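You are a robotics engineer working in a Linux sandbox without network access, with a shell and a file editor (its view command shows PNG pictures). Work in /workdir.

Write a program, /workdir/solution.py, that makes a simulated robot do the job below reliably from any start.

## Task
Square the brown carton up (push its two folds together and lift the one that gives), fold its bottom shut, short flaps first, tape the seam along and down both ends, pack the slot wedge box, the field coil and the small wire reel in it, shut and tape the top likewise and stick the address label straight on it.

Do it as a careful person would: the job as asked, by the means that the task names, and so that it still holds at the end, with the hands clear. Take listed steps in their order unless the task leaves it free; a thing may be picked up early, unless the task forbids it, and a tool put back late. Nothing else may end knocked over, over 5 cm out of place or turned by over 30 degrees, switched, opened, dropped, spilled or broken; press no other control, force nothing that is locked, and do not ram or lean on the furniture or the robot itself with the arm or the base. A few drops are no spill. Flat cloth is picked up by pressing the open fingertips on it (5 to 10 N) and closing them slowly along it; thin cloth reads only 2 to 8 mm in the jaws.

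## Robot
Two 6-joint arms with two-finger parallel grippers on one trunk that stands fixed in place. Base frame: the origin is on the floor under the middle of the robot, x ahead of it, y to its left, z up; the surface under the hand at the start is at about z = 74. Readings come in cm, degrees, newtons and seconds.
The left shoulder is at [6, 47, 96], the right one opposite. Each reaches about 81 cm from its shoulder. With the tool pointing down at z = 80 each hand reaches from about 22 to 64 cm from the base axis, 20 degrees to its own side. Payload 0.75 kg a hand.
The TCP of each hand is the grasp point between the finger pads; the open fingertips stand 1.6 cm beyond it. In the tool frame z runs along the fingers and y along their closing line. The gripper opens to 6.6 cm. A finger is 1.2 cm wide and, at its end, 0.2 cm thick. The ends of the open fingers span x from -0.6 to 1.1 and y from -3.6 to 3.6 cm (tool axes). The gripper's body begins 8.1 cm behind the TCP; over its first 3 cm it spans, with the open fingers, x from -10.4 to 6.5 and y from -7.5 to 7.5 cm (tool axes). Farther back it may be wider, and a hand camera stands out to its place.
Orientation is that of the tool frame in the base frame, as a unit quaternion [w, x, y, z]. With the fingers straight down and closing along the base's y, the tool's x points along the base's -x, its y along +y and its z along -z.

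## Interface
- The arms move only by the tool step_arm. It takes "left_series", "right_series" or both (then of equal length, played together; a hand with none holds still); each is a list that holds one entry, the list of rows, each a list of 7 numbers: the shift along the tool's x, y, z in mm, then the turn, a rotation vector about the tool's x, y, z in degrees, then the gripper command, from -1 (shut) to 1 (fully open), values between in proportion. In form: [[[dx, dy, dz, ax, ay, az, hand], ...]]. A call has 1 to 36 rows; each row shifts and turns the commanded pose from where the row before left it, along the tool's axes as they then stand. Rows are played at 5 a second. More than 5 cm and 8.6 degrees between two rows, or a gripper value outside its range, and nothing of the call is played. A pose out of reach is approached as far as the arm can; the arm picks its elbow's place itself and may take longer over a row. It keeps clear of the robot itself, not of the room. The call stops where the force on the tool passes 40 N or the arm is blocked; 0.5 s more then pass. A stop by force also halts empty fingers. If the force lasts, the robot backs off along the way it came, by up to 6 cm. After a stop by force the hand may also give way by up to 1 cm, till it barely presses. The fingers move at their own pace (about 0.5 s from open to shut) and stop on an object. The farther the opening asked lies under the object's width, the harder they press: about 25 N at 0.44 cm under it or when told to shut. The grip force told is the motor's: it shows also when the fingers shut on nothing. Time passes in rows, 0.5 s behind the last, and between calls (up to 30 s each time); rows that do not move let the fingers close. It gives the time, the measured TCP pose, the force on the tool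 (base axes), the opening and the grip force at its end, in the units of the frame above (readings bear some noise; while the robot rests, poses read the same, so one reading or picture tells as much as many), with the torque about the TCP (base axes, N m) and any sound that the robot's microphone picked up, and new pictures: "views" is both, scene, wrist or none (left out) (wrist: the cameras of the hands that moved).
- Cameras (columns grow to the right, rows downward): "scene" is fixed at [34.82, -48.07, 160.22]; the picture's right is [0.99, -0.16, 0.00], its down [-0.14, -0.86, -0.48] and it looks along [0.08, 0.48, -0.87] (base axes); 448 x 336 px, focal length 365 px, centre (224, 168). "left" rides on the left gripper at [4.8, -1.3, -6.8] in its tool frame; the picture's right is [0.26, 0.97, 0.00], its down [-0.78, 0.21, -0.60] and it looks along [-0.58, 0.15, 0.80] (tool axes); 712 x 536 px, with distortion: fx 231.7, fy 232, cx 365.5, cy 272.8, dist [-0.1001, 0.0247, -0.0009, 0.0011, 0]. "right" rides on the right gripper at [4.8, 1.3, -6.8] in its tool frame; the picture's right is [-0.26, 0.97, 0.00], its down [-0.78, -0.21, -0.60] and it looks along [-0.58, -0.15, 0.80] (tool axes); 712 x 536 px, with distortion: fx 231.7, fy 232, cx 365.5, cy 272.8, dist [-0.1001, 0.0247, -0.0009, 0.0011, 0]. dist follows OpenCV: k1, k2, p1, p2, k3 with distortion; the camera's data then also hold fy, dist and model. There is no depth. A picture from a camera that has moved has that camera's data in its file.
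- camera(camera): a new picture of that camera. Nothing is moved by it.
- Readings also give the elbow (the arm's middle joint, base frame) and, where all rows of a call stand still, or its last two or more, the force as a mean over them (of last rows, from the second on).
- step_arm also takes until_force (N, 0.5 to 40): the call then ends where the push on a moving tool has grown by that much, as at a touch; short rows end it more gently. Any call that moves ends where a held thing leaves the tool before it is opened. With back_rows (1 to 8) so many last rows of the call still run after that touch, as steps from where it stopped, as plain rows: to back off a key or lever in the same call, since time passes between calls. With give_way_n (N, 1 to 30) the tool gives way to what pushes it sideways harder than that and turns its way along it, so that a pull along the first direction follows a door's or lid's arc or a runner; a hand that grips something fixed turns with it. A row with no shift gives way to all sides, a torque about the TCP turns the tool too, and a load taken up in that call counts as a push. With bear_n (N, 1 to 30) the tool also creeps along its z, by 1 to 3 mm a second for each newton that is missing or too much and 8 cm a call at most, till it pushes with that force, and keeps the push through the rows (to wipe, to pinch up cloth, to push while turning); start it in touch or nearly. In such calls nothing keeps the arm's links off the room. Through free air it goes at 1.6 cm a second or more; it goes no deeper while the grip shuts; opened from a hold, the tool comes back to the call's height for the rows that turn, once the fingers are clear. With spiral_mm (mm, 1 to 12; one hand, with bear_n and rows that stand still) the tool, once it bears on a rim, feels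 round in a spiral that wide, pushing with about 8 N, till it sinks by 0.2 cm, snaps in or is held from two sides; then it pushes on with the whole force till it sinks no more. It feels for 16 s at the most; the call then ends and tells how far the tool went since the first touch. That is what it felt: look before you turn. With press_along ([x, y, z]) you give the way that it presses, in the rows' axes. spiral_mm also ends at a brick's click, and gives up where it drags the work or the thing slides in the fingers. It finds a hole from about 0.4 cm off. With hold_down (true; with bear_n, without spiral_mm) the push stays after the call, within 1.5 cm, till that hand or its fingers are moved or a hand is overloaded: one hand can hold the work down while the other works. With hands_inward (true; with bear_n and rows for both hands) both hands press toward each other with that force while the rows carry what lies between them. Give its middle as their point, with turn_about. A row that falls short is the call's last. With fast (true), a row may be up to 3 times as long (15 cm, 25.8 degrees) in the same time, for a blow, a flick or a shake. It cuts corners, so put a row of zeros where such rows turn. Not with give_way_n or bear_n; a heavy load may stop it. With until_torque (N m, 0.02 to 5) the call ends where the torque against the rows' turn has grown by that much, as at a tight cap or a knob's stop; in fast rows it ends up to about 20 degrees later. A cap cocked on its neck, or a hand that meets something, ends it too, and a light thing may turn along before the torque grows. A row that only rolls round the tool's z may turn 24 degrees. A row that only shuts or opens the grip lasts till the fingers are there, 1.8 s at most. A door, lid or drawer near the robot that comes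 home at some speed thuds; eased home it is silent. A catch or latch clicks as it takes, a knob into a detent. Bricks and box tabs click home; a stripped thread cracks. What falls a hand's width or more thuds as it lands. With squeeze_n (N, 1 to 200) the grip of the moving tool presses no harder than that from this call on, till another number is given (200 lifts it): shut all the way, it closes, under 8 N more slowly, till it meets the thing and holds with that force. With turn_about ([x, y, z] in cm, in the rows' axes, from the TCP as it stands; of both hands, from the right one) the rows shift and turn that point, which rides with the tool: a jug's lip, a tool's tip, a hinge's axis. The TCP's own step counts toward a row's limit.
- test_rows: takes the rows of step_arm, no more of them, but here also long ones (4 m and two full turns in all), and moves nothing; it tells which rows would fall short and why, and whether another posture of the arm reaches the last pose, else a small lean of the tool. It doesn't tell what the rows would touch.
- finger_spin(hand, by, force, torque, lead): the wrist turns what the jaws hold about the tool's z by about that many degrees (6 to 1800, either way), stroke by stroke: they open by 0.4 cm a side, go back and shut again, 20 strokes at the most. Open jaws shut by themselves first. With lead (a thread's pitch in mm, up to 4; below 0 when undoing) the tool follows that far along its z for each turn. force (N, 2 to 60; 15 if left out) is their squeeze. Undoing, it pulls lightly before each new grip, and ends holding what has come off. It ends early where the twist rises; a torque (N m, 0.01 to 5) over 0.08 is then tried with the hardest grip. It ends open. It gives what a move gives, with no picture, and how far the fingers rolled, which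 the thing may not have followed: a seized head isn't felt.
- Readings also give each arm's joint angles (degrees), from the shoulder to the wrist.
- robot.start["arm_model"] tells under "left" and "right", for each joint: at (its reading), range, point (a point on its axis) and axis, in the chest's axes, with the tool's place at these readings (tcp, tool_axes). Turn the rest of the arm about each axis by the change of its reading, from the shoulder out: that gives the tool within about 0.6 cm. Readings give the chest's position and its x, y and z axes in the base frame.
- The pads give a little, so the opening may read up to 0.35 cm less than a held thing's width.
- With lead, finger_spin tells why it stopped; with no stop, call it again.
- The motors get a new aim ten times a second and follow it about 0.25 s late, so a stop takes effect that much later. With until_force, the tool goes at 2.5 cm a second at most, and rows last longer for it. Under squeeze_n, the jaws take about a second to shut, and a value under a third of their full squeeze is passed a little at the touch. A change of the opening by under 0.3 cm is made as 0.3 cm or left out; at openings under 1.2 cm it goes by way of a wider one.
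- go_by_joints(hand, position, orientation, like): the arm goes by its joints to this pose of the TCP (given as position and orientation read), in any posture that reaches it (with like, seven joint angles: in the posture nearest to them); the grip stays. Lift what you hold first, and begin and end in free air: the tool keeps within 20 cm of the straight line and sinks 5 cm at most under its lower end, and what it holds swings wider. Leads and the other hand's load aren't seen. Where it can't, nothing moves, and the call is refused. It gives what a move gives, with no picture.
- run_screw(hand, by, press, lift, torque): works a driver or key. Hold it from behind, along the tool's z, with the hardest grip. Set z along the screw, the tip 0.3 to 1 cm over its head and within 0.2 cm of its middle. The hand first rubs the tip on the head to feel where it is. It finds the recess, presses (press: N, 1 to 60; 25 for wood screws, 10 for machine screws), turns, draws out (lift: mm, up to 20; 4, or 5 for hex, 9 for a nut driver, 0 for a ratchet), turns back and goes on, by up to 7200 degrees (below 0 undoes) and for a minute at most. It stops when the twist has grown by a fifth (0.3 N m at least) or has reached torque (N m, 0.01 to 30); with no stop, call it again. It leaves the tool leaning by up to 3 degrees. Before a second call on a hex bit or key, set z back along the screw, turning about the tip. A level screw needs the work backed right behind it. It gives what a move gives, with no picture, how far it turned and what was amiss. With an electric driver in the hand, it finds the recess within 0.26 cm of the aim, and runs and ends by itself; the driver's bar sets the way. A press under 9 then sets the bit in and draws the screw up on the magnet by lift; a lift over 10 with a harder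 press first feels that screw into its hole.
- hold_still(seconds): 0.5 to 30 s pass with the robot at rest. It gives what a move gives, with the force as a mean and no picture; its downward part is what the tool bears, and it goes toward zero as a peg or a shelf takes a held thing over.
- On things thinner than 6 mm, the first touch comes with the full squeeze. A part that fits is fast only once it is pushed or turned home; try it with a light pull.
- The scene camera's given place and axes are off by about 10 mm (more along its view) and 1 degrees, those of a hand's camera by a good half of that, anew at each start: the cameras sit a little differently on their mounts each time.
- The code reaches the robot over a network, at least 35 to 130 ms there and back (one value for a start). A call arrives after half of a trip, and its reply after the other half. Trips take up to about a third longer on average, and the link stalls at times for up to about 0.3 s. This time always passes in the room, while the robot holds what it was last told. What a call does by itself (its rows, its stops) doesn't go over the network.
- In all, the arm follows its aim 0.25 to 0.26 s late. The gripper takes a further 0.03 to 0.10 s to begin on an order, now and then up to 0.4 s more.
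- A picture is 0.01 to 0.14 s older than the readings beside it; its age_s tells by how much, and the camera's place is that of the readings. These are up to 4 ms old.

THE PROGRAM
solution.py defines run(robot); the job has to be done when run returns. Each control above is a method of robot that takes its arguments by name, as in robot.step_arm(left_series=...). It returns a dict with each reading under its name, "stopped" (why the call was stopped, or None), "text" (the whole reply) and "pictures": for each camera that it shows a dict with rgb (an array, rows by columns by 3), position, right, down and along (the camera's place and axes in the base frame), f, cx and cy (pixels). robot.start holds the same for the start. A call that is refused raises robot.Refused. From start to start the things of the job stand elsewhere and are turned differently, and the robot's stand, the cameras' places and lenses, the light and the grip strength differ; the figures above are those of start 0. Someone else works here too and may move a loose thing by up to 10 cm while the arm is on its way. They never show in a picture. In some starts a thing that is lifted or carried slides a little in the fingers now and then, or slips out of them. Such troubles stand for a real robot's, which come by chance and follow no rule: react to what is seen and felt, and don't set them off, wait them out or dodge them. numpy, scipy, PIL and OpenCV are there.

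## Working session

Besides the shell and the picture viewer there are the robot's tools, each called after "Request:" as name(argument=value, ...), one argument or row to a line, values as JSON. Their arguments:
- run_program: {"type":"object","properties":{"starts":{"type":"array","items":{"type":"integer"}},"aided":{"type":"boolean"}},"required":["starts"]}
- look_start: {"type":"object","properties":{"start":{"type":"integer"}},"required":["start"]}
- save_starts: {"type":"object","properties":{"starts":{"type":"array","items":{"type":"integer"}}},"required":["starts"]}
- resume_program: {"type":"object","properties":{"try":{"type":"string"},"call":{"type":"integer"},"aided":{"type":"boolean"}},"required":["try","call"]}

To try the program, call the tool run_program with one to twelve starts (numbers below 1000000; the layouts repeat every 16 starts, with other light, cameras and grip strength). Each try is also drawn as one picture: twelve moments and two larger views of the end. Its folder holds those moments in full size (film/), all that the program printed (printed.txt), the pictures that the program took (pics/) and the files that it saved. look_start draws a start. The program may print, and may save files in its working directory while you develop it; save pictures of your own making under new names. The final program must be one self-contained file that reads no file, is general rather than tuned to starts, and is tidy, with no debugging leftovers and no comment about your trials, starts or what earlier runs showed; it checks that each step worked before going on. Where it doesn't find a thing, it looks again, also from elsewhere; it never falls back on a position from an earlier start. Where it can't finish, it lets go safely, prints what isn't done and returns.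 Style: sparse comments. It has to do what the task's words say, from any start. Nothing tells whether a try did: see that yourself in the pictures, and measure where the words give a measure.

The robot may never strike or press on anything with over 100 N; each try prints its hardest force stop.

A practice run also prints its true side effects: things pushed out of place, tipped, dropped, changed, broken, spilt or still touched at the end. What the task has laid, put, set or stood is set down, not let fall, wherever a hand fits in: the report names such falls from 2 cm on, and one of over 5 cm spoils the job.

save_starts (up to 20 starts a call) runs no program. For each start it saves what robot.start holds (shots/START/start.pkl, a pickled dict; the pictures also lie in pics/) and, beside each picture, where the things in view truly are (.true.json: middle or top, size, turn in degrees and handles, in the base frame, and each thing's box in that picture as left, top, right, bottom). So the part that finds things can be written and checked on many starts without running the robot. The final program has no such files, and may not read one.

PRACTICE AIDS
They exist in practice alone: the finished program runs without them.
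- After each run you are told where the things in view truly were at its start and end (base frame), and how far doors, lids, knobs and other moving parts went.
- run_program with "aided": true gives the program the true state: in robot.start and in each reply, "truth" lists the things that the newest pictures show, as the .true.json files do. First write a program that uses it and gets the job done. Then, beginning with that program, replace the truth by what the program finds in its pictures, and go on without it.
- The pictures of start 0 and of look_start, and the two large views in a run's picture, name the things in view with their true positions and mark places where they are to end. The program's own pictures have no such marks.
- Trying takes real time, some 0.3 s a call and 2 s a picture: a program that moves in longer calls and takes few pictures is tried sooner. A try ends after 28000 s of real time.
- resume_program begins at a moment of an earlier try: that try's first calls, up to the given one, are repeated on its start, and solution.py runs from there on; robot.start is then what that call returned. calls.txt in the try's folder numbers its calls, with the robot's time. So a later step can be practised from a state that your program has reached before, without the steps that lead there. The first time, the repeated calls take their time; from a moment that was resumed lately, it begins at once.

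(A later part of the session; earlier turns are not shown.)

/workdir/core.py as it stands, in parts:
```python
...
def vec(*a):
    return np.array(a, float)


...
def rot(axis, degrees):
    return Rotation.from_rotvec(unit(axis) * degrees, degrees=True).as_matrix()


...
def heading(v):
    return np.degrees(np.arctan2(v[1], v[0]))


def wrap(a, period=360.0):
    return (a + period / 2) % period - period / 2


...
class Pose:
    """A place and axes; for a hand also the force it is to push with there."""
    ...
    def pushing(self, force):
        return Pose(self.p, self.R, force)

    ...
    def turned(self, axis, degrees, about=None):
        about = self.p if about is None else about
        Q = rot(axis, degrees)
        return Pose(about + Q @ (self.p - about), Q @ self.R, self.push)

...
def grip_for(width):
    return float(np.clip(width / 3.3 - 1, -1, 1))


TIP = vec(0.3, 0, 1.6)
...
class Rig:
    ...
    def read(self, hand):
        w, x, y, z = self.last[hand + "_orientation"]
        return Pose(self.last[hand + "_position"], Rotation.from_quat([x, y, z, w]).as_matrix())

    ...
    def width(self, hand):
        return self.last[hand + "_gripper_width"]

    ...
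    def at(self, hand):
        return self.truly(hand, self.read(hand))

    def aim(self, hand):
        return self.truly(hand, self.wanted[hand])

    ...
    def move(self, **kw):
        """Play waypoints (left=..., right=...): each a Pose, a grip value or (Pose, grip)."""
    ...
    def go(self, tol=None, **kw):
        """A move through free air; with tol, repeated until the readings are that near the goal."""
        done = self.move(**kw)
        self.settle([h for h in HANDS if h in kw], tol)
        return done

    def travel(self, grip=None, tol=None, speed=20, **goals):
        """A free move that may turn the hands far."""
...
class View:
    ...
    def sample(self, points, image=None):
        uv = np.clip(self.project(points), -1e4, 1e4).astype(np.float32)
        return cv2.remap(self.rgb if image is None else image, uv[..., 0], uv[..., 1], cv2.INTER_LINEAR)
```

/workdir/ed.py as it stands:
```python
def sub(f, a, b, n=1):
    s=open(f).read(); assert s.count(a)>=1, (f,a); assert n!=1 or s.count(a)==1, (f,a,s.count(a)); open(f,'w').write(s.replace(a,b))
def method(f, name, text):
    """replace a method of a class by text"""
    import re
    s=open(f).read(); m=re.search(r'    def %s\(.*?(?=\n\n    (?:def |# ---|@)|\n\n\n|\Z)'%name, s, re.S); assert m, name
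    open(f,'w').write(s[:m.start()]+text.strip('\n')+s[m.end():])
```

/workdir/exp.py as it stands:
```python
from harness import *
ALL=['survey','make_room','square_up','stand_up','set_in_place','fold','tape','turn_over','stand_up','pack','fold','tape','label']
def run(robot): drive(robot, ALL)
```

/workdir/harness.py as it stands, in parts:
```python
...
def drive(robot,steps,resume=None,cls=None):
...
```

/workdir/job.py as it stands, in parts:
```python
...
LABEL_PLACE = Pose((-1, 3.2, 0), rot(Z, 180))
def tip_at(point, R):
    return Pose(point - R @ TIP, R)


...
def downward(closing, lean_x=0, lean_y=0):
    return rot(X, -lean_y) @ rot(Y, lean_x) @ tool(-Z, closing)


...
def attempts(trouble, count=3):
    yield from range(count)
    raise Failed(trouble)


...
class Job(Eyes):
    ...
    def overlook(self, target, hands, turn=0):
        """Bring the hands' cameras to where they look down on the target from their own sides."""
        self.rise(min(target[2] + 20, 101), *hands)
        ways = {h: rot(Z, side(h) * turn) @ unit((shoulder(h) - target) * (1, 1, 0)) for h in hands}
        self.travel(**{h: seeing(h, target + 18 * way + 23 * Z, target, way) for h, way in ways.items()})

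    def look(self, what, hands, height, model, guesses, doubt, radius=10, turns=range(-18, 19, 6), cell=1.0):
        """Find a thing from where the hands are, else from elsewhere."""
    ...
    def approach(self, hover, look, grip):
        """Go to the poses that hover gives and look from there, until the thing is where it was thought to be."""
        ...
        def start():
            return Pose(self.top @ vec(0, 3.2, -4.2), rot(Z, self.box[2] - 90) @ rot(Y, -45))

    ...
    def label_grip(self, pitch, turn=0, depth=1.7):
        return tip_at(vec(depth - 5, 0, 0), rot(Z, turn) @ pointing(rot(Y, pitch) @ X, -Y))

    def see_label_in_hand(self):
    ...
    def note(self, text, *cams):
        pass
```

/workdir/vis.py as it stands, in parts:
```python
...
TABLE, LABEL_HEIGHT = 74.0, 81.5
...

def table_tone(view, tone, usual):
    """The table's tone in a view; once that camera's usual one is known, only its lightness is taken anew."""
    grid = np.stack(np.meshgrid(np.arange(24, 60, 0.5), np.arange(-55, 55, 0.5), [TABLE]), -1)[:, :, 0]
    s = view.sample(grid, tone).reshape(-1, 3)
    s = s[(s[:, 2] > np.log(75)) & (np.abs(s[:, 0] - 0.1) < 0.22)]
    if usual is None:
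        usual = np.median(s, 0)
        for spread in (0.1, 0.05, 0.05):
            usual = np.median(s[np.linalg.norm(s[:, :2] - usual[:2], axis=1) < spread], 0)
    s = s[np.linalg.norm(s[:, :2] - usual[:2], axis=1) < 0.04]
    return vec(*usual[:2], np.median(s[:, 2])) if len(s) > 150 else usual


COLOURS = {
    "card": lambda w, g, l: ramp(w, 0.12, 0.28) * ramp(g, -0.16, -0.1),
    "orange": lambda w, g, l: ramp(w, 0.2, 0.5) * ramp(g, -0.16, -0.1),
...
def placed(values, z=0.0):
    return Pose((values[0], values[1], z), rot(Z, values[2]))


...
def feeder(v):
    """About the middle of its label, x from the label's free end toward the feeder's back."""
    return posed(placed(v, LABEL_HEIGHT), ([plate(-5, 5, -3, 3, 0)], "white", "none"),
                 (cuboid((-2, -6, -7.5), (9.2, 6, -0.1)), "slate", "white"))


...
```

```bash
cd /workdir; cp job.py job_082.py; cp vis.py vis_082.py; cp core.py core_082.py
python3 - <<'EOF'
from ed import *
s=open('vis.py').read()
a=s.index('def table_tone'); b=s.index('COLOURS = {')
s=s[:a]+'''def table_tone(view, tone, usual):
    """The table's tone in a view; once that camera's usual one is known, only its lightness is taken anew."""
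    grid = np.stack(np.meshgrid(np.arange(24, 60, 0.5), np.arange(-55, 55, 0.5), [TABLE]), -1)[:, :, 0]
    s = view.sample(grid, tone)
    if usual is None:
        bare = s[(np.abs(grid[..., 1]) >= 19) & (s[..., 2] > 0)]
        bare = bare[bare[:, 2] > np.percentile(bare[:, 2], 90) - 0.45]
        usual = np.median(bare, 0)
        for spread in (0.1, 0.05, 0.05):
            usual = np.median(bare[np.linalg.norm(bare[:, :2] - usual[:2], axis=1) < spread], 0)
    s = s[(s[..., 2] > usual[2] - 0.7) & (np.linalg.norm(s[..., :2] - usual[:2], axis=-1) < 0.04)]
    return vec(*usual[:2], np.median(s[:, 2])) if len(s) > 150 else usual


'''+s[b:]
open('vis.py','w').write(s)
EOF
cat > e083.py <<'EOF'
from harness import *
class E(Dev):
    @property
    def top(s): return Pose((40.5,0.5,75.25),rot(Z,147))
    def true_top(s): return s.top
    def peel_label(self):
        self.k=k=int(abs(self.robot.start['left_position'][0]*100+self.robot.start['right_position'][1]*100))
        self.h=h=(-0.3,-0.3,0.5)[k%3]; self.order=(k//3)%3; print('VARIANT h',h,'order',self.order)
        def grip():
            turn = np.clip(-5 - 0.4 * self.feeder[2], -18, 0)
            return placed(self.feeder, LABEL_HEIGHT) @ self.label_grip(51, turn, 1.7)+h*Z
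        def see():
            self.feeder = self.look("the label", ["right"], LABEL_HEIGHT, feeder, self.feeder, (3, 3, 10), 11, cell=0.7)
        for attempt in attempts("the label could not be taken", 2):
            self.overlook(vec(*self.feeder[:2], LABEL_HEIGHT - 6), ["right"], 70)
            see()
            self.approach(lambda: dict(right=grip().back(3) + 8 * Z), see, grip_for(3.6+max(h,0)*1.6))
            self.go(right=grip().back(3), tol=0.3)
            self.go(right=grip(), speed=4)
            self.note("pinch", "right")
            self.move(right=-1, rest=3)
            self.note("shut", "right")
            peeling = grip() - placed(self.feeder).R[:, 0]
            self.go(right=[peeling + 2.5 * Z, peeling + 6 * Z, grip() + 14 * Z], speed=6)
            laid = self.top @ LABEL_PLACE
            self.overlook(laid.p+4*Z, ["left"], -50)
            self.travel(right=laid @ self.label_grip(35) + 11 * Z)
            seen = self.see_label_in_hand()
            if seen is not None: return seen
    def label(self):
        def dab(along, height, force=0, across=0):
            return (self.top @ tip_at(LABEL_PLACE.p + (along, across, height), downward(X, 12, -28))).pushing(-force * Z)
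        seen, laid = self.peel_label(), self.top @ LABEL_PLACE
        end = seen @ vec(-3.4, 0, 0)
        hand = self.at("right").turned(Z, wrap(heading(laid.R[:, 0]) - heading(seen.R[:, 0])), end) + (laid @ vec(-3.4, 0, 0) - end)
        self.go(right=hand + 8 * Z, tol=0.3)
        self.move(right=hand + 0.8 * Z, speed=4)
        self.travel(left=dab(-1.8, 9), grip=grip_for(2.5))
        self.go(left=dab(-1.8, 3), tol=0.3)
        self.move(left=[dab(-1.8, 0.3, 3), dab(-1.8, 0, 12)], speed=4)
        self.note("pressed", "scene", "left")
        self.move(right=grip_for(1.4), rest=2)
        tip, back = hand @ TIP, self.top.R[:, 0]
        def out(cm,pitch,up=.8,yaw=0,roll=0,w=1.4):
            p=hand.turned(hand.R[:,2],roll,tip).turned(laid.R[:, 1], pitch, tip).turned(Z,yaw,tip) + cm * back + up * Z
            n=p.R[:,1]*np.sign(p.R[2,1])
            return (p+n*(w-1.4)/2,grip_for(w))
        def free(tag):
            lag=(self.aim('right')@TIP-self.at('right')@TIP)@back
            self.note('done','scene','right'); print('LAG',tag,'%.2f'%lag,'w %.2f'%self.width('right')); return lag<.7
        self.move(right=[out(1,1),out(2.2,2.5),out(3.5,4)], speed=3)
        ok=free('slide')
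        if not ok:
            self.move(right=out(.3,0),speed=4)
            self.go(left=[dab(-1.8,2),dab(-4,2,0,-6)]); self.move(left=[dab(-4,0.3,3,-6),dab(-4,0,14,-6)],speed=4)
            ways=dict(pitch=[out(.3,0,w=2),out(.5,15,w=3),out(.8,30,w=3),out(2,35,w=3),out(3.5,35,w=3)],
                      yaw=[out(.8,0,yaw=0),out(1,0,yaw=25),out(2,0,yaw=25),out(3.5,0,yaw=15)],
                      roll=[out(.8,0,w=2),out(1,0,roll=25,up=1,w=2),out(1.5,0,roll=-25,up=1,w=2),out(3.5,0,w=2)])
            for name in (list(ways)*2)[self.order:][:3]:
                self.move(right=ways[name],speed=3,spin=20)
                ok=free(name)
                if ok: break
                self.move(right=out(.3,0),speed=4)
        if not ok:
            self.move(right=out(.3,10),speed=4)
            for cm in (3,4,5,6,7):
                self.move(right=out(cm,10),speed=3)
                if free('pull%d'%cm): break
        self.go(left=dab(-4,6,0,-8)); self.go(right=self.aim('right')+8*Z); self.note('done','scene','left')
def run(robot): drive(robot,['survey','make_room','label'],cls=E)
EOF
cp exp.py exp_full.py; cp e083.py exp.py; timeout 100 python3 dry.py 8 2>&1 | tail -20
```

```text
DRY call 1 left room/pos/q 49.27050438009505 [41.7 31.1 98.5] [23.   7.1 95.6  2.  76.7 22.5] jump 2 q2 -13
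DRY call 34 right room/pos/q 1.67678898968137 [35.8  0.1 83.9] [ 75.7  68.3  39.4 -60.3  98.   24.2] jump 13 q2 -14
DRY call 37 right room/pos/q 1.5969171223950553 [35.8  0.1 83.9] [ 75.7  68.4  39.3 -60.2  98.   24.4] jump 0 q2 68
DRY call 38 right room/pos/q 1.8213112305858914 [35.8  0.1 76.7] [ 76.   68.2  53.3 -61.9  82.7  36.7] jump 2 q2 68
DRY call 42 right room/pos/q 1.8213112305858914 [35.8  0.1 76.7] [ 76.   68.2  53.3 -61.9  82.7  36.7] jump 0 q2 68
DRY call 43 right room/pos/q 1.5656840085825792 [33.9  1.3 76.7] [ 77.7  68.4  50.9 -58.9  83.6  35.6] jump 1 q2 68
dry ok: calls 45 rows 229
```

```bash
cd /workdir; sed -i 's/Pose((40.5,0.5,75.25)/Pose((39.5,-4.5,75.25)/' e083.py; cp e083.py exp.py; timeout 100 python3 dry.py 8 2>&1 | tail -20
```

```text
DRY call 1 left room/pos/q 49.27050438009505 [41.7 31.1 98.5] [23.   7.1 95.6  2.  76.7 22.5] jump 2 q2 -13
dry ok: calls 45 rows 228
```

Request:
run_program(
  starts=[40,41,42,43,45,47,48,49,50],
  aided=true,
)

```text
start 40: the program ran to its end; ended at 93 s after 70 calls; force stops 0; side effects: none; picture: runs/086_start40/film.png
truly, at the start (base frame, cm): brown carton middle [46.4, 6.7, 74.2], turned -86.0 degrees; slot wedge box middle [42.7, 32.4, 76.1], turned -86.0 degrees; brown carton inside top [42.0, 6.4, 81.8], turned -86.0 degrees; field coil middle [51.3, 37.8, 76.2], turned -86.0 degrees; small wire reel middle [52.0, 28.0, 76.5], turned -86.0 degrees; address label middle [35.3, -33.2, 81.5], turned -82.0 degrees; packing board middle [47.5, 32.7, 74.3], turned -86.0 degrees; brown carton back bottom flap middle [38.6, -8.8, 75.1], turned to 0.0 degrees (shut 90.0, open 0.0); brown carton front bottom flap middle [37.6, 6.1, 74.2], turned to 0.0 degrees (shut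 90.0, open 0.0); brown carton left bottom flap middle [37.8, 9.2, 74.8], turned to 0.0 degrees (shut 90.0, open 0.0); brown carton back wall middle [47.5, -8.2, 75.1], turned to 178.0 degrees (shut 90.0, open 0.0); brown carton left wall middle [46.2, 9.8, 74.8], turned to 2.0 degrees (shut 90.0, open 0.0); brown carton back top flap middle [56.4, -7.6, 75.1], turned to 0.0 degrees (shut 90.0, open 0.0); brown carton left top flap middle [54.7, 10.4, 74.8], turned to 0.0 degrees (shut 90.0, open 0.0); label feeder middle [38.6, -32.7, 77.7], turned -82.0 degrees; brown carton front top flap middle [55.3, 7.4, 74.2], turned to 0.0 degrees (shut 90.0, open 0.0)
truly, at the end (base frame, cm): slot wedge box middle [42.7, 32.4, 76.1], turned -86.0 degrees; brown carton inside top [39.4, 9.4, 81.8], turned -97.0 degrees; field coil middle [51.3, 37.8, 76.2], turned -86.0 degrees; small wire reel middle [52.0, 28.0, 76.5], turned -86.0 degrees; address label middle [37.4, -6.0, 75.3], turned -129.0 degrees; brown carton back wall middle [41.9, -6.0, 75.1], turned to 178.0 degrees (shut 90.0, open 0.0); brown carton back top flap middle [50.7, -7.1, 75.1], turned to 0.0 degrees (shut 90.0, open 0.0); brown carton back bottom flap middle [33.1, -4.9, 75.1], turned to 0.4 degrees (shut 90.0, open 0.0); brown carton front top flap middle [52.6, 7.7, 74.2], turned to 0.0 degrees (shut 90.0, open 0.0); brown carton left wall middle [44.2, 11.8, 74.8], turned to 2.0 degrees (shut 90.0, open 0.0); brown carton left top flap middle [52.6, 10.8, 74.8], turned to 0.0 degrees (shut 90.0, open 0.0); brown carton front bottom flap middle [35.0, 10.0, 74.2], turned to 0.3 degrees (shut 90.0, open 0.0); brown carton left bottom flap middle [35.7, 12.9, 74.8], turned to 0.0 degrees (shut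 90.0, open 0.0); carton leaflet middle [77.3, -2.6, 87.3], turned -87.0 degrees; label feeder middle [38.6, -32.7, 77.7], turned -82.0 degrees; packing board middle [47.5, 32.7, 74.3], turned -86.0 degrees
truly, parts that move: brown carton back bottom flap turns from 90 (shut) to 0 (open) degrees: 0 at the start, -3.3 to 0.4 on the way, 0.4 at the end; brown carton front bottom flap turns from 90 (shut) to 0 (open) degrees: 0 at the start, 0 to 0.3 on the way, 0.3 at the end; brown carton left bottom flap turns from 90 (shut) to 0 (open) degrees: 0 at the start, 0 to 0 on the way, 0 at the end; brown carton back wall turns from 90 (shut) to 0 (open) degrees: 178 at the start, 178 to 178 on the way, 178 at the end; brown carton left wall turns from 90 (shut) to 0 (open) degrees: 2 at the start, 2 to 2 on the way, 2 at the end; brown carton back top flap turns from 90 (shut) to 0 (open) degrees: 0 at the start, 0 to 0 on the way, 0 at the end; brown carton left top flap turns from 90 (shut) to 0 (open) degrees: 0 at the start, 0 to 0 on the way, 0 at the end; brown carton front top flap turns from 90 (shut) to 0 (open) degrees: 0 at the start, 0 to 0 on the way, 0 at the end

start 41: the program ran to its end; ended at 77 s after 60 calls; force stops 1, the hardest at 48 N; side effects: pk label is still touched; pk carton back bottom is still touched; picture: runs/086_start41/film.png
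truly, at the start (base frame, cm): brown carton middle [45.4, 7.6, 74.2], turned -81.0 degrees; slot wedge box middle [41.5, 34.0, 76.1], turned -99.0 degrees; brown carton inside top [40.9, 6.9, 81.8], turned -81.0 degrees; field coil middle [51.1, 37.4, 76.2], turned -99.0 degrees; small wire reel middle [49.6, 27.7, 76.5], turned -99.0 degrees; address label middle [35.3, -31.1, 81.5], turned -56.0 degrees; brown carton back bottom flap middle [38.8, -8.6, 75.1], turned to 0.0 degrees (shut 90.0, open 0.0); packing board middle [46.2, 33.3, 74.3], turned -99.0 degrees; brown carton front bottom flap middle [36.6, 6.2, 74.2], turned to 0.0 degrees (shut 90.0, open 0.0); brown carton left bottom flap middle [36.5, 9.3, 74.8], turned to 0.0 degrees (shut 90.0, open 0.0); brown carton back wall middle [47.6, -7.2, 75.1], turned to 178.0 degrees (shut 90.0, open 0.0); brown carton left wall middle [44.9, 10.6, 74.8], turned to 2.0 degrees (shut 90.0, open 0.0); brown carton back top flap middle [56.4, -5.9, 75.1], turned to 0.0 degrees (shut 90.0, open 0.0); brown carton front top flap middle [54.1, 8.9, 74.2], turned to 0.0 degrees (shut 90.0, open 0.0); brown carton left top flap middle [53.3, 11.9, 74.8], turned to 0.0 degrees (shut 90.0, open 0.0); label feeder middle [38.1, -29.3, 77.7], turned -56.0 degrees
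truly, at the end (base frame, cm): slot wedge box middle [41.5, 34.0, 76.1], turned -99.0 degrees; brown carton inside top [35.1, 10.6, 87.8], turned -79.0 degrees; field coil middle [51.1, 37.4, 76.2], turned -99.0 degrees; small wire reel middle [49.6, 27.7, 76.5], turned -99.0 degrees; address label middle [37.2, -6.4, 82.2], turned -109.0 degrees; brown carton back bottom flap middle [32.5, -4.9, 82.5], turned to 0.6 degrees (shut 90.0, open 0.0); brown carton right bottom flap middle [33.2, -7.9, 81.3], turned to -0.0 degrees (shut 90.0, open 0.0); brown carton back top flap middle [49.5, -1.5, 78.9], turned to 0.0 degrees (shut 90.0, open 0.0); brown carton back wall middle [41.0, -3.2, 80.7], turned to 174.6 degrees (shut 90.0, open 0.0); brown carton front bottom flap middle [29.3, 9.7, 81.2], turned to 0.2 degrees (shut 90.0, open 0.0); brown carton front top flap middle [46.4, 13.1, 77.6], turned to 0.4 degrees (shut 90.0, open 0.0); brown carton left bottom flap middle [29.3, 12.8, 82.2], turned to 0.0 degrees (shut 90.0, open 0.0); brown carton left top flap middle [45.6, 16.0, 78.8], turned to -0.0 degrees (shut 90.0, open 0.0); brown carton left wall middle [37.5, 14.4, 80.5], turned to 5.4 degrees (shut 90.0, open 0.0); label feeder middle [38.1, -29.3, 77.7], turned -56.0 degrees; carton leaflet middle [77.3, 0.6, 87.3], turned -101.0 degrees
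truly, parts that move: brown carton back bottom flap turns from 90 (shut) to 0 (open) degrees: 0 at the start, -0.6 to 0.6 on the way, 0.6 at the end; brown carton front bottom flap turns from 90 (shut) to 0 (open) degrees: 0 at the start, 0 to 0.2 on the way, 0.2 at the end; brown carton left bottom flap turns from 90 (shut) to 0 (open) degrees: 0 at the start, 0 to 0 on the way, 0 at the end; brown carton back wall turns from 90 (shut) to 0 (open) degrees: 178 at the start, 174.6 to 178 on the way, 174.6 at the end; brown carton left wall turns from 90 (shut) to 0 (open) degrees: 2 at the start, 2 to 5.4 on the way, 5.4 at the end; brown carton back top flap turns from 90 (shut) to 0 (open) degrees: 0 at the start, 0 to 0 on the way, 0 at the end; brown carton front top flap turns from 90 (shut) to 0 (open) degrees: 0 at the start, 0 to 0.4 on the way, 0.4 at the end; brown carton left top flap turns from 90 (shut) to 0 (open) degrees: 0 at the start, 0 to 0 on the way, -0 at the end

start 42: the program ran to its end; ended at 69 s after 55 calls; force stops 0; side effects: none; picture: runs/086_start42/film.png
truly, at the start (base frame, cm): brown carton middle [44.3, 7.2, 74.2], turned -88.0 degrees; slot wedge box middle [40.8, 30.8, 76.1], turned -87.0 degrees; brown carton inside top [39.8, 7.0, 81.8], turned -88.0 degrees; field coil middle [49.5, 36.1, 76.2], turned -87.0 degrees; small wire reel middle [50.0, 26.3, 76.5], turned -87.0 degrees; address label middle [35.6, -31.9, 81.5], turned -89.0 degrees; packing board middle [45.6, 31.1, 74.3], turned -87.0 degrees; brown carton back bottom flap middle [36.0, -8.2, 75.1], turned to 0.0 degrees (shut 90.0, open 0.0); brown carton left wall middle [44.2, 10.2, 74.8], turned to 2.0 degrees (shut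 90.0, open 0.0); brown carton front bottom flap middle [35.4, 6.8, 74.2], turned to 0.0 degrees (shut 90.0, open 0.0); brown carton left bottom flap middle [35.7, 9.8, 74.8], turned to 0.0 degrees (shut 90.0, open 0.0); brown carton left top flap middle [52.7, 10.5, 74.8], turned to 0.0 degrees (shut 90.0, open 0.0); brown carton back wall middle [44.9, -7.8, 75.1], turned to 178.0 degrees (shut 90.0, open 0.0); brown carton front top flap middle [53.2, 7.5, 74.2], turned to 0.0 degrees (shut 90.0, open 0.0); brown carton back top flap middle [53.8, -7.5, 75.1], turned to 0.0 degrees (shut 90.0, open 0.0); label feeder middle [38.9, -31.8, 77.7], turned -89.0 degrees
truly, at the end (base frame, cm): slot wedge box middle [40.8, 30.8, 76.1], turned -87.0 degrees; brown carton inside top [39.3, 9.2, 81.8], turned -90.0 degrees; field coil middle [49.5, 36.1, 76.2], turned -87.0 degrees; small wire reel middle [50.0, 26.3, 76.5], turned -87.0 degrees; address label middle [38.7, -4.6, 75.3], turned -117.0 degrees; brown carton back wall middle [43.7, -5.8, 75.1], turned to 178.0 degrees (shut 90.0, open 0.0); brown carton back top flap middle [52.6, -5.8, 75.1], turned to 0.0 degrees (shut 90.0, open 0.0); brown carton back bottom flap middle [34.8, -5.8, 75.1], turned to 0.2 degrees (shut 90.0, open 0.0); brown carton right bottom flap middle [35.2, -8.8, 74.4], turned to 0.1 degrees (shut 90.0, open 0.0); brown carton front top flap middle [52.6, 9.2, 74.2], turned to 0.0 degrees (shut 90.0, open 0.0); brown carton left wall middle [43.7, 12.2, 74.8], turned to 2.0 degrees (shut 90.0, open 0.0); brown carton left top flap middle [52.2, 12.2, 74.8], turned to 0.0 degrees (shut 90.0, open 0.0); brown carton front bottom flap middle [34.8, 9.2, 74.2], turned to 0.1 degrees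 (shut 90.0, open 0.0); brown carton left bottom flap middle [35.2, 12.2, 74.8], turned to 0.0 degrees (shut 90.0, open 0.0); carton leaflet middle [77.0, -0.1, 87.3], turned -93.0 degrees; label feeder middle [39.1, -31.7, 77.7], turned -90.0 degrees
truly, parts that move: brown carton back bottom flap turns from 90 (shut) to 0 (open) degrees: 0 at the start, 0 to 0.2 on the way, 0.2 at the end; brown carton left wall turns from 90 (shut) to 0 (open) degrees: 2 at the start, 2 to 2 on the way, 2 at the end; brown carton front bottom flap turns from 90 (shut) to 0 (open) degrees: 0 at the start, 0 to 0.1 on the way, 0.1 at the end; brown carton left bottom flap turns from 90 (shut) to 0 (open) degrees: 0 at the start, 0 to 0 on the way, 0 at the end; brown carton left top flap turns from 90 (shut) to 0 (open) degrees: 0 at the start, 0 to 0 on the way, 0 at the end; brown carton back wall turns from 90 (shut) to 0 (open) degrees: 178 at the start, 178 to 178 on the way, 178 at the end; brown carton front top flap turns from 90 (shut) to 0 (open) degrees: 0 at the start, 0 to 0 on the way, 0 at the end; brown carton back top flap turns from 90 (shut) to 0 (open) degrees: 0 at the start, 0 to 0 on the way, 0 at the end

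start 43: the program ran to its end; ended at 88 s after 68 calls; force stops 0; side effects: pk label is still touched; pk carton back is still touched; pk carton back bottom is still touched; picture: runs/086_start43/film.png
truly, at the start (base frame, cm): slot wedge box middle [41.8, 34.1, 76.1], turned -100.0 degrees; brown carton inside top [39.2, 11.0, 81.8], turned -122.0 degrees; field coil middle [51.5, 37.3, 76.2], turned -100.0 degrees; small wire reel middle [49.8, 27.6, 76.5], turned -100.0 degrees; address label middle [37.2, -32.2, 81.5], turned -101.0 degrees; brown carton back wall middle [35.1, -4.1, 75.1], turned to 178.0 degrees (shut 90.0, open 0.0); brown carton back top flap middle [42.6, -8.8, 75.1], turned to 0.0 degrees (shut 90.0, open 0.0); brown carton back bottom flap middle [27.5, 0.7, 75.1], turned to 0.0 degrees (shut 90.0, open 0.0); brown carton front top flap middle [50.5, 4.0, 74.2], turned to 0.0 degrees (shut 90.0, open 0.0); brown carton left wall middle [44.6, 11.2, 74.8], turned to 2.0 degrees (shut 90.0, open 0.0); brown carton left bottom flap middle [37.4, 15.7, 74.8], turned to 0.0 degrees (shut 90.0, open 0.0); brown carton front bottom flap middle [35.5, 13.4, 74.2], turned to 0.0 degrees (shut 90.0, open 0.0); brown carton left top flap middle [51.8, 6.7, 74.8], turned to 0.0 degrees (shut 90.0, open 0.0); packing board middle [46.5, 33.3, 74.3], turned -100.0 degrees; label feeder middle [40.4, -32.9, 77.7], turned -101.0 degrees; blue tape gun middle [55.7, -35.9, 76.9], turned 89.0 degrees
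truly, at the end (base frame, cm): slot wedge box middle [41.8, 34.1, 76.1], turned -100.0 degrees; brown carton inside top [37.3, 9.3, 87.5], turned -82.0 degrees; field coil middle [51.5, 37.3, 76.2], turned -100.0 degrees; small wire reel middle [49.8, 27.6, 76.5], turned -100.0 degrees; address label middle [38.6, -6.3, 81.7], turned -111.0 degrees; brown carton back bottom flap middle [33.6, -6.2, 82.3], turned to 3.8 degrees (shut 90.0, open 0.0); brown carton right bottom flap middle [34.1, -9.2, 81.1], turned to -3.0 degrees (shut 90.0, open 0.0); brown carton back top flap middle [50.7, -3.7, 78.1], turned to 0.0 degrees (shut 90.0, open 0.0); brown carton back wall middle [42.1, -4.9, 80.3], turned to 174.5 degrees (shut 90.0, open 0.0); brown carton front top flap middle [48.2, 11.1, 76.8], turned to 0.1 degrees (shut 90.0, open 0.0); brown carton front bottom flap middle [31.1, 8.6, 81.2], turned to 0.1 degrees (shut 90.0, open 0.0); brown carton left top flap middle [47.6, 14.1, 78.1], turned to 0.0 degrees (shut 90.0, open 0.0); brown carton left wall middle [39.5, 12.9, 80.2], turned to 5.5 degrees (shut 90.0, open 0.0); brown carton left bottom flap middle [31.4, 11.7, 82.3], turned to 0.0 degrees (shut 90.0, open 0.0); carton leaflet middle [74.7, 0.0, 87.3], turned -88.0 degrees; label feeder middle [40.5, -32.9, 77.7], turned -102.0 degrees
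truly, parts that move: brown carton back wall turns from 90 (shut) to 0 (open) degrees: 178 at the start, 174.5 to 178 on the way, 174.5 at the end; brown carton back top flap turns from 90 (shut) to 0 (open) degrees: 0 at the start, 0 to 0 on the way, 0 at the end; brown carton back bottom flap turns from 90 (shut) to 0 (open) degrees: 0 at the start, 0 to 3.8 on the way, 3.8 at the end; brown carton front top flap turns from 90 (shut) to 0 (open) degrees: 0 at the start, 0 to 0.1 on the way, 0.1 at the end; brown carton left wall turns from 90 (shut) to 0 (open) degrees: 2 at the start, 2 to 5.5 on the way, 5.5 at the end; brown carton left bottom flap turns from 90 (shut) to 0 (open) degrees: 0 at the start, 0 to 0 on the way, 0 at the end; brown carton front bottom flap turns from 90 (shut) to 0 (open) degrees: 0 at the start, 0 to 0.1 on the way, 0.1 at the end; brown carton left top flap turns from 90 (shut) to 0 (open) degrees: 0 at the start, 0 to 0 on the way, 0 at the end

start 45: the program ran to its end; ended at 74 s after 56 calls; force stops 0; side effects: none; picture: runs/086_start45/film.png
truly, at the start (base frame, cm): brown carton middle [44.2, 6.5, 74.2], turned -95.0 degrees; slot wedge box middle [41.1, 31.1, 76.1], turned -72.0 degrees; brown carton inside top [39.8, 6.8, 81.8], turned -95.0 degrees; field coil middle [48.1, 38.5, 76.2], turned -72.0 degrees; small wire reel middle [51.2, 29.2, 76.5], turned -72.0 degrees; address label middle [34.0, -30.5, 81.5], turned -77.0 degrees; brown carton back bottom flap middle [34.2, -7.8, 75.1], turned to 0.0 degrees (shut 90.0, open 0.0); brown carton back wall middle [43.0, -8.5, 75.1], turned to 178.0 degrees (shut 90.0, open 0.0); brown carton front bottom flap middle [35.4, 7.2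, 74.2], turned to 0.0 degrees (shut 90.0, open 0.0); brown carton left bottom flap middle [36.0, 10.2, 74.8], turned to 0.0 degrees (shut 90.0, open 0.0); brown carton back top flap middle [51.9, -9.2, 75.1], turned to 0.0 degrees (shut 90.0, open 0.0); brown carton left wall middle [44.4, 9.5, 74.8], turned to 2.0 degrees (shut 90.0, open 0.0); packing board middle [45.7, 32.6, 74.3], turned -72.0 degrees; brown carton front top flap middle [53.1, 5.8, 74.2], turned to 0.0 degrees (shut 90.0, open 0.0); brown carton left top flap middle [52.9, 8.8, 74.8], turned to 0.0 degrees (shut 90.0, open 0.0); label feeder middle [37.2, -29.7, 77.7], turned -77.0 degrees
truly, at the end (base frame, cm): slot wedge box middle [41.1, 31.1, 76.1], turned -72.0 degrees; brown carton inside top [38.7, 9.5, 81.8], turned -88.0 degrees; field coil middle [48.1, 38.5, 76.2], turned -72.0 degrees; small wire reel middle [51.2, 29.2, 76.5], turned -72.0 degrees; address label middle [38.0, -3.9, 75.3], turned -106.0 degrees; brown carton back bottom flap middle [34.9, -5.7, 75.1], turned to 0.0 degrees (shut 90.0, open 0.0); brown carton back wall middle [43.8, -5.3, 75.1], turned to 178.0 degrees (shut 90.0, open 0.0); brown carton right bottom flap middle [35.4, -8.7, 74.4], turned to 0.1 degrees (shut 90.0, open 0.0); brown carton back top flap middle [52.6, -5.0, 75.1], turned to 0.0 degrees (shut 90.0, open 0.0); brown carton front bottom flap middle [34.3, 9.3, 74.2], turned to 0.1 degrees (shut 90.0, open 0.0); brown carton front top flap middle [52.0, 10.0, 74.2], turned to 0.0 degrees (shut 90.0, open 0.0); brown carton left bottom flap middle [34.5, 12.3, 74.8], turned to 0.0 degrees (shut 90.0, open 0.0); brown carton left wall middle [43.0, 12.7, 74.8], turned to 2.0 degrees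 (shut 90.0, open 0.0); brown carton left top flap middle [51.5, 13.0, 74.8], turned to 0.0 degrees (shut 90.0, open 0.0); label feeder middle [37.2, -29.7, 77.7], turned -77.0 degrees; carton leaflet middle [76.9, -2.1, 87.3], turned -79.0 degrees
truly, parts that move: brown carton back bottom flap turns from 90 (shut) to 0 (open) degrees: 0 at the start, 0 to 0 on the way, 0 at the end; brown carton back wall turns from 90 (shut) to 0 (open) degrees: 178 at the start, 178 to 178 on the way, 178 at the end; brown carton front bottom flap turns from 90 (shut) to 0 (open) degrees: 0 at the start, 0 to 0.1 on the way, 0.1 at the end; brown carton left bottom flap turns from 90 (shut) to 0 (open) degrees: 0 at the start, 0 to 0 on the way, 0 at the end; brown carton back top flap turns from 90 (shut) to 0 (open) degrees: 0 at the start, 0 to 0 on the way, 0 at the end; brown carton left wall turns from 90 (shut) to 0 (open) degrees: 2 at the start, 2 to 2 on the way, 2 at the end; brown carton front top flap turns from 90 (shut) to 0 (open) degrees: 0 at the start, 0 to 0 on the way, 0 at the end; brown carton left top flap turns from 90 (shut) to 0 (open) degrees: 0 at the start, 0 to 0 on the way, 0 at the end

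start 47: the program ran to its end; ended at 75 s after 57 calls; force stops 0; side effects: none; picture: runs/086_start47/film.png
truly, at the start (base frame, cm): brown carton middle [42.4, 6.6, 74.2], turned -88.0 degrees; slot wedge box middle [40.8, 29.5, 76.1], turned -78.0 degrees; brown carton inside top [38.0, 6.5, 81.8], turned -88.0 degrees; field coil middle [48.6, 36.1, 76.2], turned -78.0 degrees; small wire reel middle [50.6, 26.5, 76.5], turned -78.0 degrees; address label middle [36.8, -28.8, 81.5], turned -102.0 degrees; packing board middle [45.5, 30.5, 74.3], turned -78.0 degrees; brown carton back bottom flap middle [34.0, -8.6, 75.1], turned to 0.0 degrees (shut 90.0, open 0.0); brown carton left wall middle [42.3, 9.6, 74.8], turned to 2.0 degrees (shut 90.0, open 0.0); brown carton back wall middle [42.9, -8.4, 75.1], turned to 178.0 degrees (shut 90.0, open 0.0); brown carton front bottom flap middle [33.6, 6.4, 74.2], turned to 0.0 degrees (shut 90.0, open 0.0); brown carton left top flap middle [50.8, 9.9, 74.8], turned to 0.0 degrees (shut 90.0, open 0.0); brown carton left bottom flap middle [33.9, 9.4, 74.8], turned to 0.0 degrees (shut 90.0, open 0.0); brown carton front top flap middle [51.3, 6.9, 74.2], turned to 0.0 degrees (shut 90.0, open 0.0); label feeder middle [40.1, -29.5, 77.7], turned -102.0 degrees; brown carton back top flap middle [51.7, -8.1, 75.1], turned to 0.0 degrees (shut 90.0, open 0.0)
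truly, at the end (base frame, cm): slot wedge box middle [40.8, 29.5, 76.1], turned -78.0 degrees; brown carton inside top [39.2, 8.1, 81.8], turned -89.0 degrees; field coil middle [48.6, 36.1, 76.2], turned -78.0 degrees; small wire reel middle [50.6, 26.5, 76.5], turned -78.0 degrees; address label middle [39.1, -5.6, 75.3], turned -118.0 degrees; brown carton back wall middle [43.8, -6.8, 75.1], turned to 178.0 degrees (shut 90.0, open 0.0); brown carton back top flap middle [52.7, -6.7, 75.1], turned to 0.0 degrees (shut 90.0, open 0.0); brown carton back bottom flap middle [34.9, -6.9, 75.1], turned to 0.4 degrees (shut 90.0, open 0.0); brown carton right bottom flap middle [35.3, -9.9, 74.4], turned to 0.0 degrees (shut 90.0, open 0.0); brown carton front top flap middle [52.5, 8.3, 74.2], turned to 0.0 degrees (shut 90.0, open 0.0); brown carton left wall middle [43.6, 11.2, 74.8], turned to 2.0 degrees (shut 90.0, open 0.0); brown carton front bottom flap middle [34.7, 8.1, 74.2], turned to 0.1 degrees (shut 90.0, open 0.0); brown carton left top flap middle [52.1, 11.3, 74.8], turned to 0.0 degrees (shut 90.0, open 0.0); brown carton left bottom flap middle [35.1, 11.1, 74.8], turned to 0.0 degrees (shut 90.0, open 0.0); carton leaflet middle [73.5, -0.6, 87.3], turned -92.0 degrees; label feeder middle [40.2, -29.4, 77.7], turned -103.0 degrees
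truly, parts that move: brown carton back bottom flap turns from 90 (shut) to 0 (open) degrees: 0 at the start, 0 to 0.4 on the way, 0.4 at the end; brown carton left wall turns from 90 (shut) to 0 (open) degrees: 2 at the start, 2 to 2 on the way, 2 at the end; brown carton back wall turns from 90 (shut) to 0 (open) degrees: 178 at the start, 178 to 178 on the way, 178 at the end; brown carton front bottom flap turns from 90 (shut) to 0 (open) degrees: 0 at the start, 0 to 0.1 on the way, 0.1 at the end; brown carton left top flap turns from 90 (shut) to 0 (open) degrees: 0 at the start, 0 to 0 on the way, 0 at the end; brown carton left bottom flap turns from 90 (shut) to 0 (open) degrees: 0 at the start, 0 to 0 on the way, 0 at the end; brown carton front top flap turns from 90 (shut) to 0 (open) degrees: 0 at the start, 0 to 0 on the way, 0 at the end; brown carton back top flap turns from 90 (shut) to 0 (open) degrees: 0 at the start, 0 to 0 on the way, 0 at the end

start 48: the program ran to its end; ended at 70 s after 55 calls; force stops 0; side effects: none; picture: runs/086_start48/film.png
truly, at the start (base frame, cm): brown carton middle [41.8, 6.2, 74.2], turned -72.0 degrees; slot wedge box middle [42.2, 31.7, 76.1], turned -101.0 degrees; brown carton inside top [37.5, 4.9, 81.8], turned -72.0 degrees; field coil middle [51.9, 34.7, 76.2], turned -101.0 degrees; small wire reel middle [50.1, 25.1, 76.5], turned -101.0 degrees; address label middle [34.2, -33.2, 81.5], turned -80.0 degrees; brown carton back bottom flap middle [38.0, -10.8, 75.1], turned to 0.0 degrees (shut 90.0, open 0.0); brown carton front bottom flap middle [33.3, 3.5, 74.2], turned to 0.0 degrees (shut 90.0, open 0.0); brown carton left bottom flap middle [32.8, 6.5, 74.8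], turned to 0.0 degrees (shut 90.0, open 0.0); brown carton back wall middle [46.4, -8.0, 75.1], turned to 178.0 degrees (shut 90.0, open 0.0); brown carton left wall middle [40.8, 9.1, 74.8], turned to 2.0 degrees (shut 90.0, open 0.0); packing board middle [46.9, 30.8, 74.3], turned -101.0 degrees; brown carton left top flap middle [48.9, 11.8, 74.8], turned to 0.0 degrees (shut 90.0, open 0.0); brown carton back top flap middle [54.9, -5.2, 75.1], turned to 0.0 degrees (shut 90.0, open 0.0); brown carton front top flap middle [50.2, 9.0, 74.2], turned to 0.0 degrees (shut 90.0, open 0.0); label feeder middle [37.4, -32.7, 77.7], turned -80.0 degrees
truly, at the end (base frame, cm): slot wedge box middle [42.2, 31.7, 76.1], turned -101.0 degrees; brown carton inside top [40.3, 8.0, 81.8], turned -90.0 degrees; field coil middle [51.9, 34.7, 76.2], turned -101.0 degrees; small wire reel middle [50.1, 25.1, 76.5], turned -101.0 degrees; address label middle [39.0, -5.0, 75.3], turned -108.0 degrees; brown carton back wall middle [44.8, -6.9, 75.1], turned to 178.0 degrees (shut 90.0, open 0.0); brown carton back top flap middle [53.7, -6.9, 75.1], turned to 0.0 degrees (shut 90.0, open 0.0); brown carton back bottom flap middle [35.9, -7.0, 75.1], turned to -0.0 degrees (shut 90.0, open 0.0); brown carton right bottom flap middle [36.3, -10.0, 74.4], turned to 0.1 degrees (shut 90.0, open 0.0); brown carton front top flap middle [53.6, 8.1, 74.2], turned to 0.0 degrees (shut 90.0, open 0.0); brown carton left wall middle [44.7, 11.1, 74.8], turned to 2.0 degrees (shut 90.0, open 0.0); brown carton left top flap middle [53.2, 11.1, 74.8], turned to 0.0 degrees (shut 90.0, open 0.0); brown carton front bottom flap middle [35.9, 8.0, 74.2], turned to 0.1 degrees (shut 90.0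, open 0.0); brown carton left bottom flap middle [36.2, 11.0, 74.8], turned to 0.0 degrees (shut 90.0, open 0.0); carton leaflet middle [77.8, -2.1, 87.3], turned -81.0 degrees; label feeder middle [37.4, -32.7, 77.7], turned -80.0 degrees
truly, parts that move: brown carton back bottom flap turns from 90 (shut) to 0 (open) degrees: 0 at the start, -0.1 to 0 on the way, -0 at the end; brown carton front bottom flap turns from 90 (shut) to 0 (open) degrees: 0 at the start, 0 to 0.1 on the way, 0.1 at the end; brown carton left bottom flap turns from 90 (shut) to 0 (open) degrees: 0 at the start, 0 to 0 on the way, 0 at the end; brown carton back wall turns from 90 (shut) to 0 (open) degrees: 178 at the start, 178 to 178 on the way, 178 at the end; brown carton left wall turns from 90 (shut) to 0 (open) degrees: 2 at the start, 2 to 2 on the way, 2 at the end; brown carton left top flap turns from 90 (shut) to 0 (open) degrees: 0 at the start, 0 to 0 on the way, 0 at the end; brown carton back top flap turns from 90 (shut) to 0 (open) degrees: 0 at the start, 0 to 0 on the way, 0 at the end; brown carton front top flap turns from 90 (shut) to 0 (open) degrees: 0 at the start, 0 to 0 on the way, 0 at the end

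start 49: the program ran to its end; ended at 89 s after 68 calls; force stops 0; side effects: none; picture: runs/086_start49/film.png
truly, at the start (base frame, cm): brown carton middle [42.4, 7.5, 74.2], turned -103.0 degrees; slot wedge box middle [43.6, 32.5, 76.1], turned -88.0 degrees; brown carton inside top [38.1, 8.5, 81.8], turned -103.0 degrees; field coil middle [52.4, 37.6, 76.2], turned -88.0 degrees; small wire reel middle [52.7, 27.9, 76.5], turned -88.0 degrees; address label middle [36.6, -31.2, 81.5], turned -101.0 degrees; packing board middle [48.4, 32.7, 74.3], turned -88.0 degrees; brown carton left bottom flap middle [34.8, 12.4, 74.8], turned to 0.0 degrees (shut 90.0, open 0.0); brown carton back bottom flap middle [30.3, -5.0, 75.1], turned to 0.0 degrees (shut 90.0, open 0.0); brown carton front bottom flap middle [33.8, 9.5, 74.2], turned to 0.0 degrees (shut 90.0, open 0.0); brown carton left wall middle [43.1, 10.4, 74.8], turned to 2.0 degrees (shut 90.0, open 0.0); brown carton back wall middle [38.9, -7.1, 75.1], turned to 178.0 degrees (shut 90.0, open 0.0); brown carton left top flap middle [51.4, 8.4, 74.8], turned to 0.0 degrees (shut 90.0, open 0.0); brown carton back top flap middle [47.6, -9.2, 75.1], turned to 0.0 degrees (shut 90.0, open 0.0); brown carton front top flap middle [51.0, 5.4, 74.2], turned to 0.0 degrees (shut 90.0, open 0.0); label feeder middle [39.8, -31.8, 77.7], turned -101.0 degrees
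truly, at the end (base frame, cm): slot wedge box middle [43.6, 32.5, 76.1], turned -88.0 degrees; brown carton inside top [38.9, 10.3, 81.8], turned -97.0 degrees; field coil middle [52.4, 37.6, 76.2], turned -88.0 degrees; small wire reel middle [52.7, 27.9, 76.5], turned -88.0 degrees; address label middle [37.4, -6.3, 75.3], turned -129.0 degrees; brown carton back top flap middle [50.3, -6.2, 75.1], turned to -0.2 degrees (shut 90.0, open 0.0); brown carton back wall middle [41.5, -5.1, 75.1], turned to 178.0 degrees (shut 90.0, open 0.0); brown carton back bottom flap middle [32.7, -4.1, 75.1], turned to -0.1 degrees (shut 90.0, open 0.0); brown carton front top flap middle [52.1, 8.7, 74.2], turned to 0.5 degrees (shut 90.0, open 0.0); brown carton left top flap middle [52.1, 11.7, 74.8], turned to -0.1 degrees (shut 90.0, open 0.0); brown carton left wall middle [43.7, 12.7, 74.8], turned to 2.0 degrees (shut 90.0, open 0.0); brown carton front bottom flap middle [34.5, 10.8, 74.2], turned to 0.4 degrees (shut 90.0, open 0.0); brown carton left bottom flap middle [35.2, 13.8, 74.8], turned to -0.0 degrees (shut 90.0, open 0.0); carton leaflet middle [75.6, 1.8, 87.3], turned -97.0 degrees; label feeder middle [39.9, -31.8, 77.7], turned -101.0 degrees; blue tape gun middle [56.2, -37.5, 76.9], turned 88.0 degrees
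truly, parts that move: brown carton left bottom flap turns from 90 (shut) to 0 (open) degrees: 0 at the start, 0 to 0 on the way, -0 at the end; brown carton back bottom flap turns from 90 (shut) to 0 (open) degrees: 0 at the start, -4.3 to 0.4 on the way, -0.1 at the end; brown carton front bottom flap turns from 90 (shut) to 0 (open) degrees: 0 at the start, 0 to 0.4 on the way, 0.4 at the end; brown carton left wall turns from 90 (shut) to 0 (open) degrees: 2 at the start, 2 to 2 on the way, 2 at the end; brown carton back wall turns from 90 (shut) to 0 (open) degrees: 178 at the start, 178 to 178 on the way, 178 at the end; brown carton left top flap turns from 90 (shut) to 0 (open) degrees: 0 at the start, -0.1 to 0 on the way, -0.1 at the end; brown carton back top flap turns from 90 (shut) to 0 (open) degrees: 0 at the start, -0.2 to 0 on the way, -0.2 at the end; brown carton front top flap turns from 90 (shut) to 0 (open) degrees: 0 at the start, 0 to 0.5 on the way, 0.5 at the end

start 50: the program ran to its end; ended at 36 s after 32 calls; force stops 0; side effects: none; picture: runs/086_start50/film.png
truly, at the start (base frame, cm): brown carton middle [42.0, 6.8, 74.2], turned -101.0 degrees; slot wedge box middle [40.4, 31.4, 76.1], turned -91.0 degrees; brown carton inside top [37.7, 7.6, 81.8], turned -101.0 degrees; field coil middle [49.5, 36.1, 76.2], turned -91.0 degrees; small wire reel middle [49.4, 26.3, 76.5], turned -91.0 degrees; address label middle [36.4, -35.7, 81.5], turned -56.0 degrees; brown carton back bottom flap middle [30.5, -6.3, 75.1], turned to 0.0 degrees (shut 90.0, open 0.0); brown carton back wall middle [39.2, -7.9, 75.1], turned to 178.0 degrees (shut 90.0, open 0.0); packing board middle [45.2, 31.3, 74.3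], turned -91.0 degrees; brown carton back top flap middle [48.0, -9.6, 75.1], turned to 0.0 degrees (shut 90.0, open 0.0); brown carton front bottom flap middle [33.3, 8.4, 74.2], turned to 0.0 degrees (shut 90.0, open 0.0); brown carton left bottom flap middle [34.3, 11.3, 74.8], turned to 0.0 degrees (shut 90.0, open 0.0); brown carton left wall middle [42.6, 9.7, 74.8], turned to 2.0 degrees (shut 90.0, open 0.0); brown carton front top flap middle [50.8, 5.1, 74.2], turned to 0.0 degrees (shut 90.0, open 0.0); brown carton left top flap middle [50.9, 8.2, 74.8], turned to 0.0 degrees (shut 90.0, open 0.0); label feeder middle [39.1, -33.8, 77.7], turned -56.0 degrees
truly, at the end (base frame, cm): brown carton middle [43.1, 8.0, 74.2], turned -90.0 degrees; slot wedge box middle [40.4, 31.4, 76.1], turned -91.0 degrees; brown carton inside top [38.6, 8.1, 81.8], turned -90.0 degrees; field coil middle [49.5, 36.1, 76.2], turned -91.0 degrees; small wire reel middle [49.4, 26.3, 76.5], turned -91.0 degrees; address label middle [36.4, -35.7, 81.5], turned -56.0 degrees; label feeder middle [39.1, -33.8, 77.7], turned -56.0 degrees; brown carton left wall middle [43.1, 11.0, 74.8], turned to 2.0 degrees (shut 90.0, open 0.0); brown carton left bottom flap middle [34.6, 11.1, 74.8], turned to 0.0 degrees (shut 90.0, open 0.0); brown carton front bottom flap middle [34.2, 8.1, 74.2], turned to 0.1 degrees (shut 90.0, open 0.0); brown carton left top flap middle [51.6, 11.0, 74.8], turned to 0.0 degrees (shut 90.0, open 0.0); brown carton front top flap middle [52.0, 7.9, 74.2], turned to 0.0 degrees (shut 90.0, open 0.0); brown carton back wall middle [43.0, -7.0, 75.1], turned to 178.0 degrees (shut 90.0, open 0.0); packing board middle [45.2, 31.3, 74.3], turned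 -91.0 degrees; brown carton back bottom flap middle [34.1, -6.9, 75.1], turned to 0.0 degrees (shut 90.0, open 0.0); brown carton back top flap middle [51.8, -7.0, 75.1], turned to 0.0 degrees (shut 90.0, open 0.0)
truly, parts that move: brown carton back bottom flap turns from 90 (shut) to 0 (open) degrees: 0 at the start, 0 to 0 on the way, 0 at the end; brown carton back wall turns from 90 (shut) to 0 (open) degrees: 178 at the start, 178 to 178 on the way, 178 at the end; brown carton back top flap turns from 90 (shut) to 0 (open) degrees: 0 at the start, 0 to 0 on the way, 0 at the end; brown carton front bottom flap turns from 90 (shut) to 0 (open) degrees: 0 at the start, 0 to 0.1 on the way, 0.1 at the end; brown carton left bottom flap turns from 90 (shut) to 0 (open) degrees: 0 at the start, 0 to 0 on the way, 0 at the end; brown carton left wall turns from 90 (shut) to 0 (open) degrees: 2 at the start, 2 to 2 on the way, 2 at the end; brown carton front top flap turns from 90 (shut) to 0 (open) degrees: 0 at the start, 0 to 0 on the way, 0 at the end; brown carton left top flap turns from 90 (shut) to 0 (open) degrees: 0 at the start, 0 to 0 on the way, 0 at the end
```

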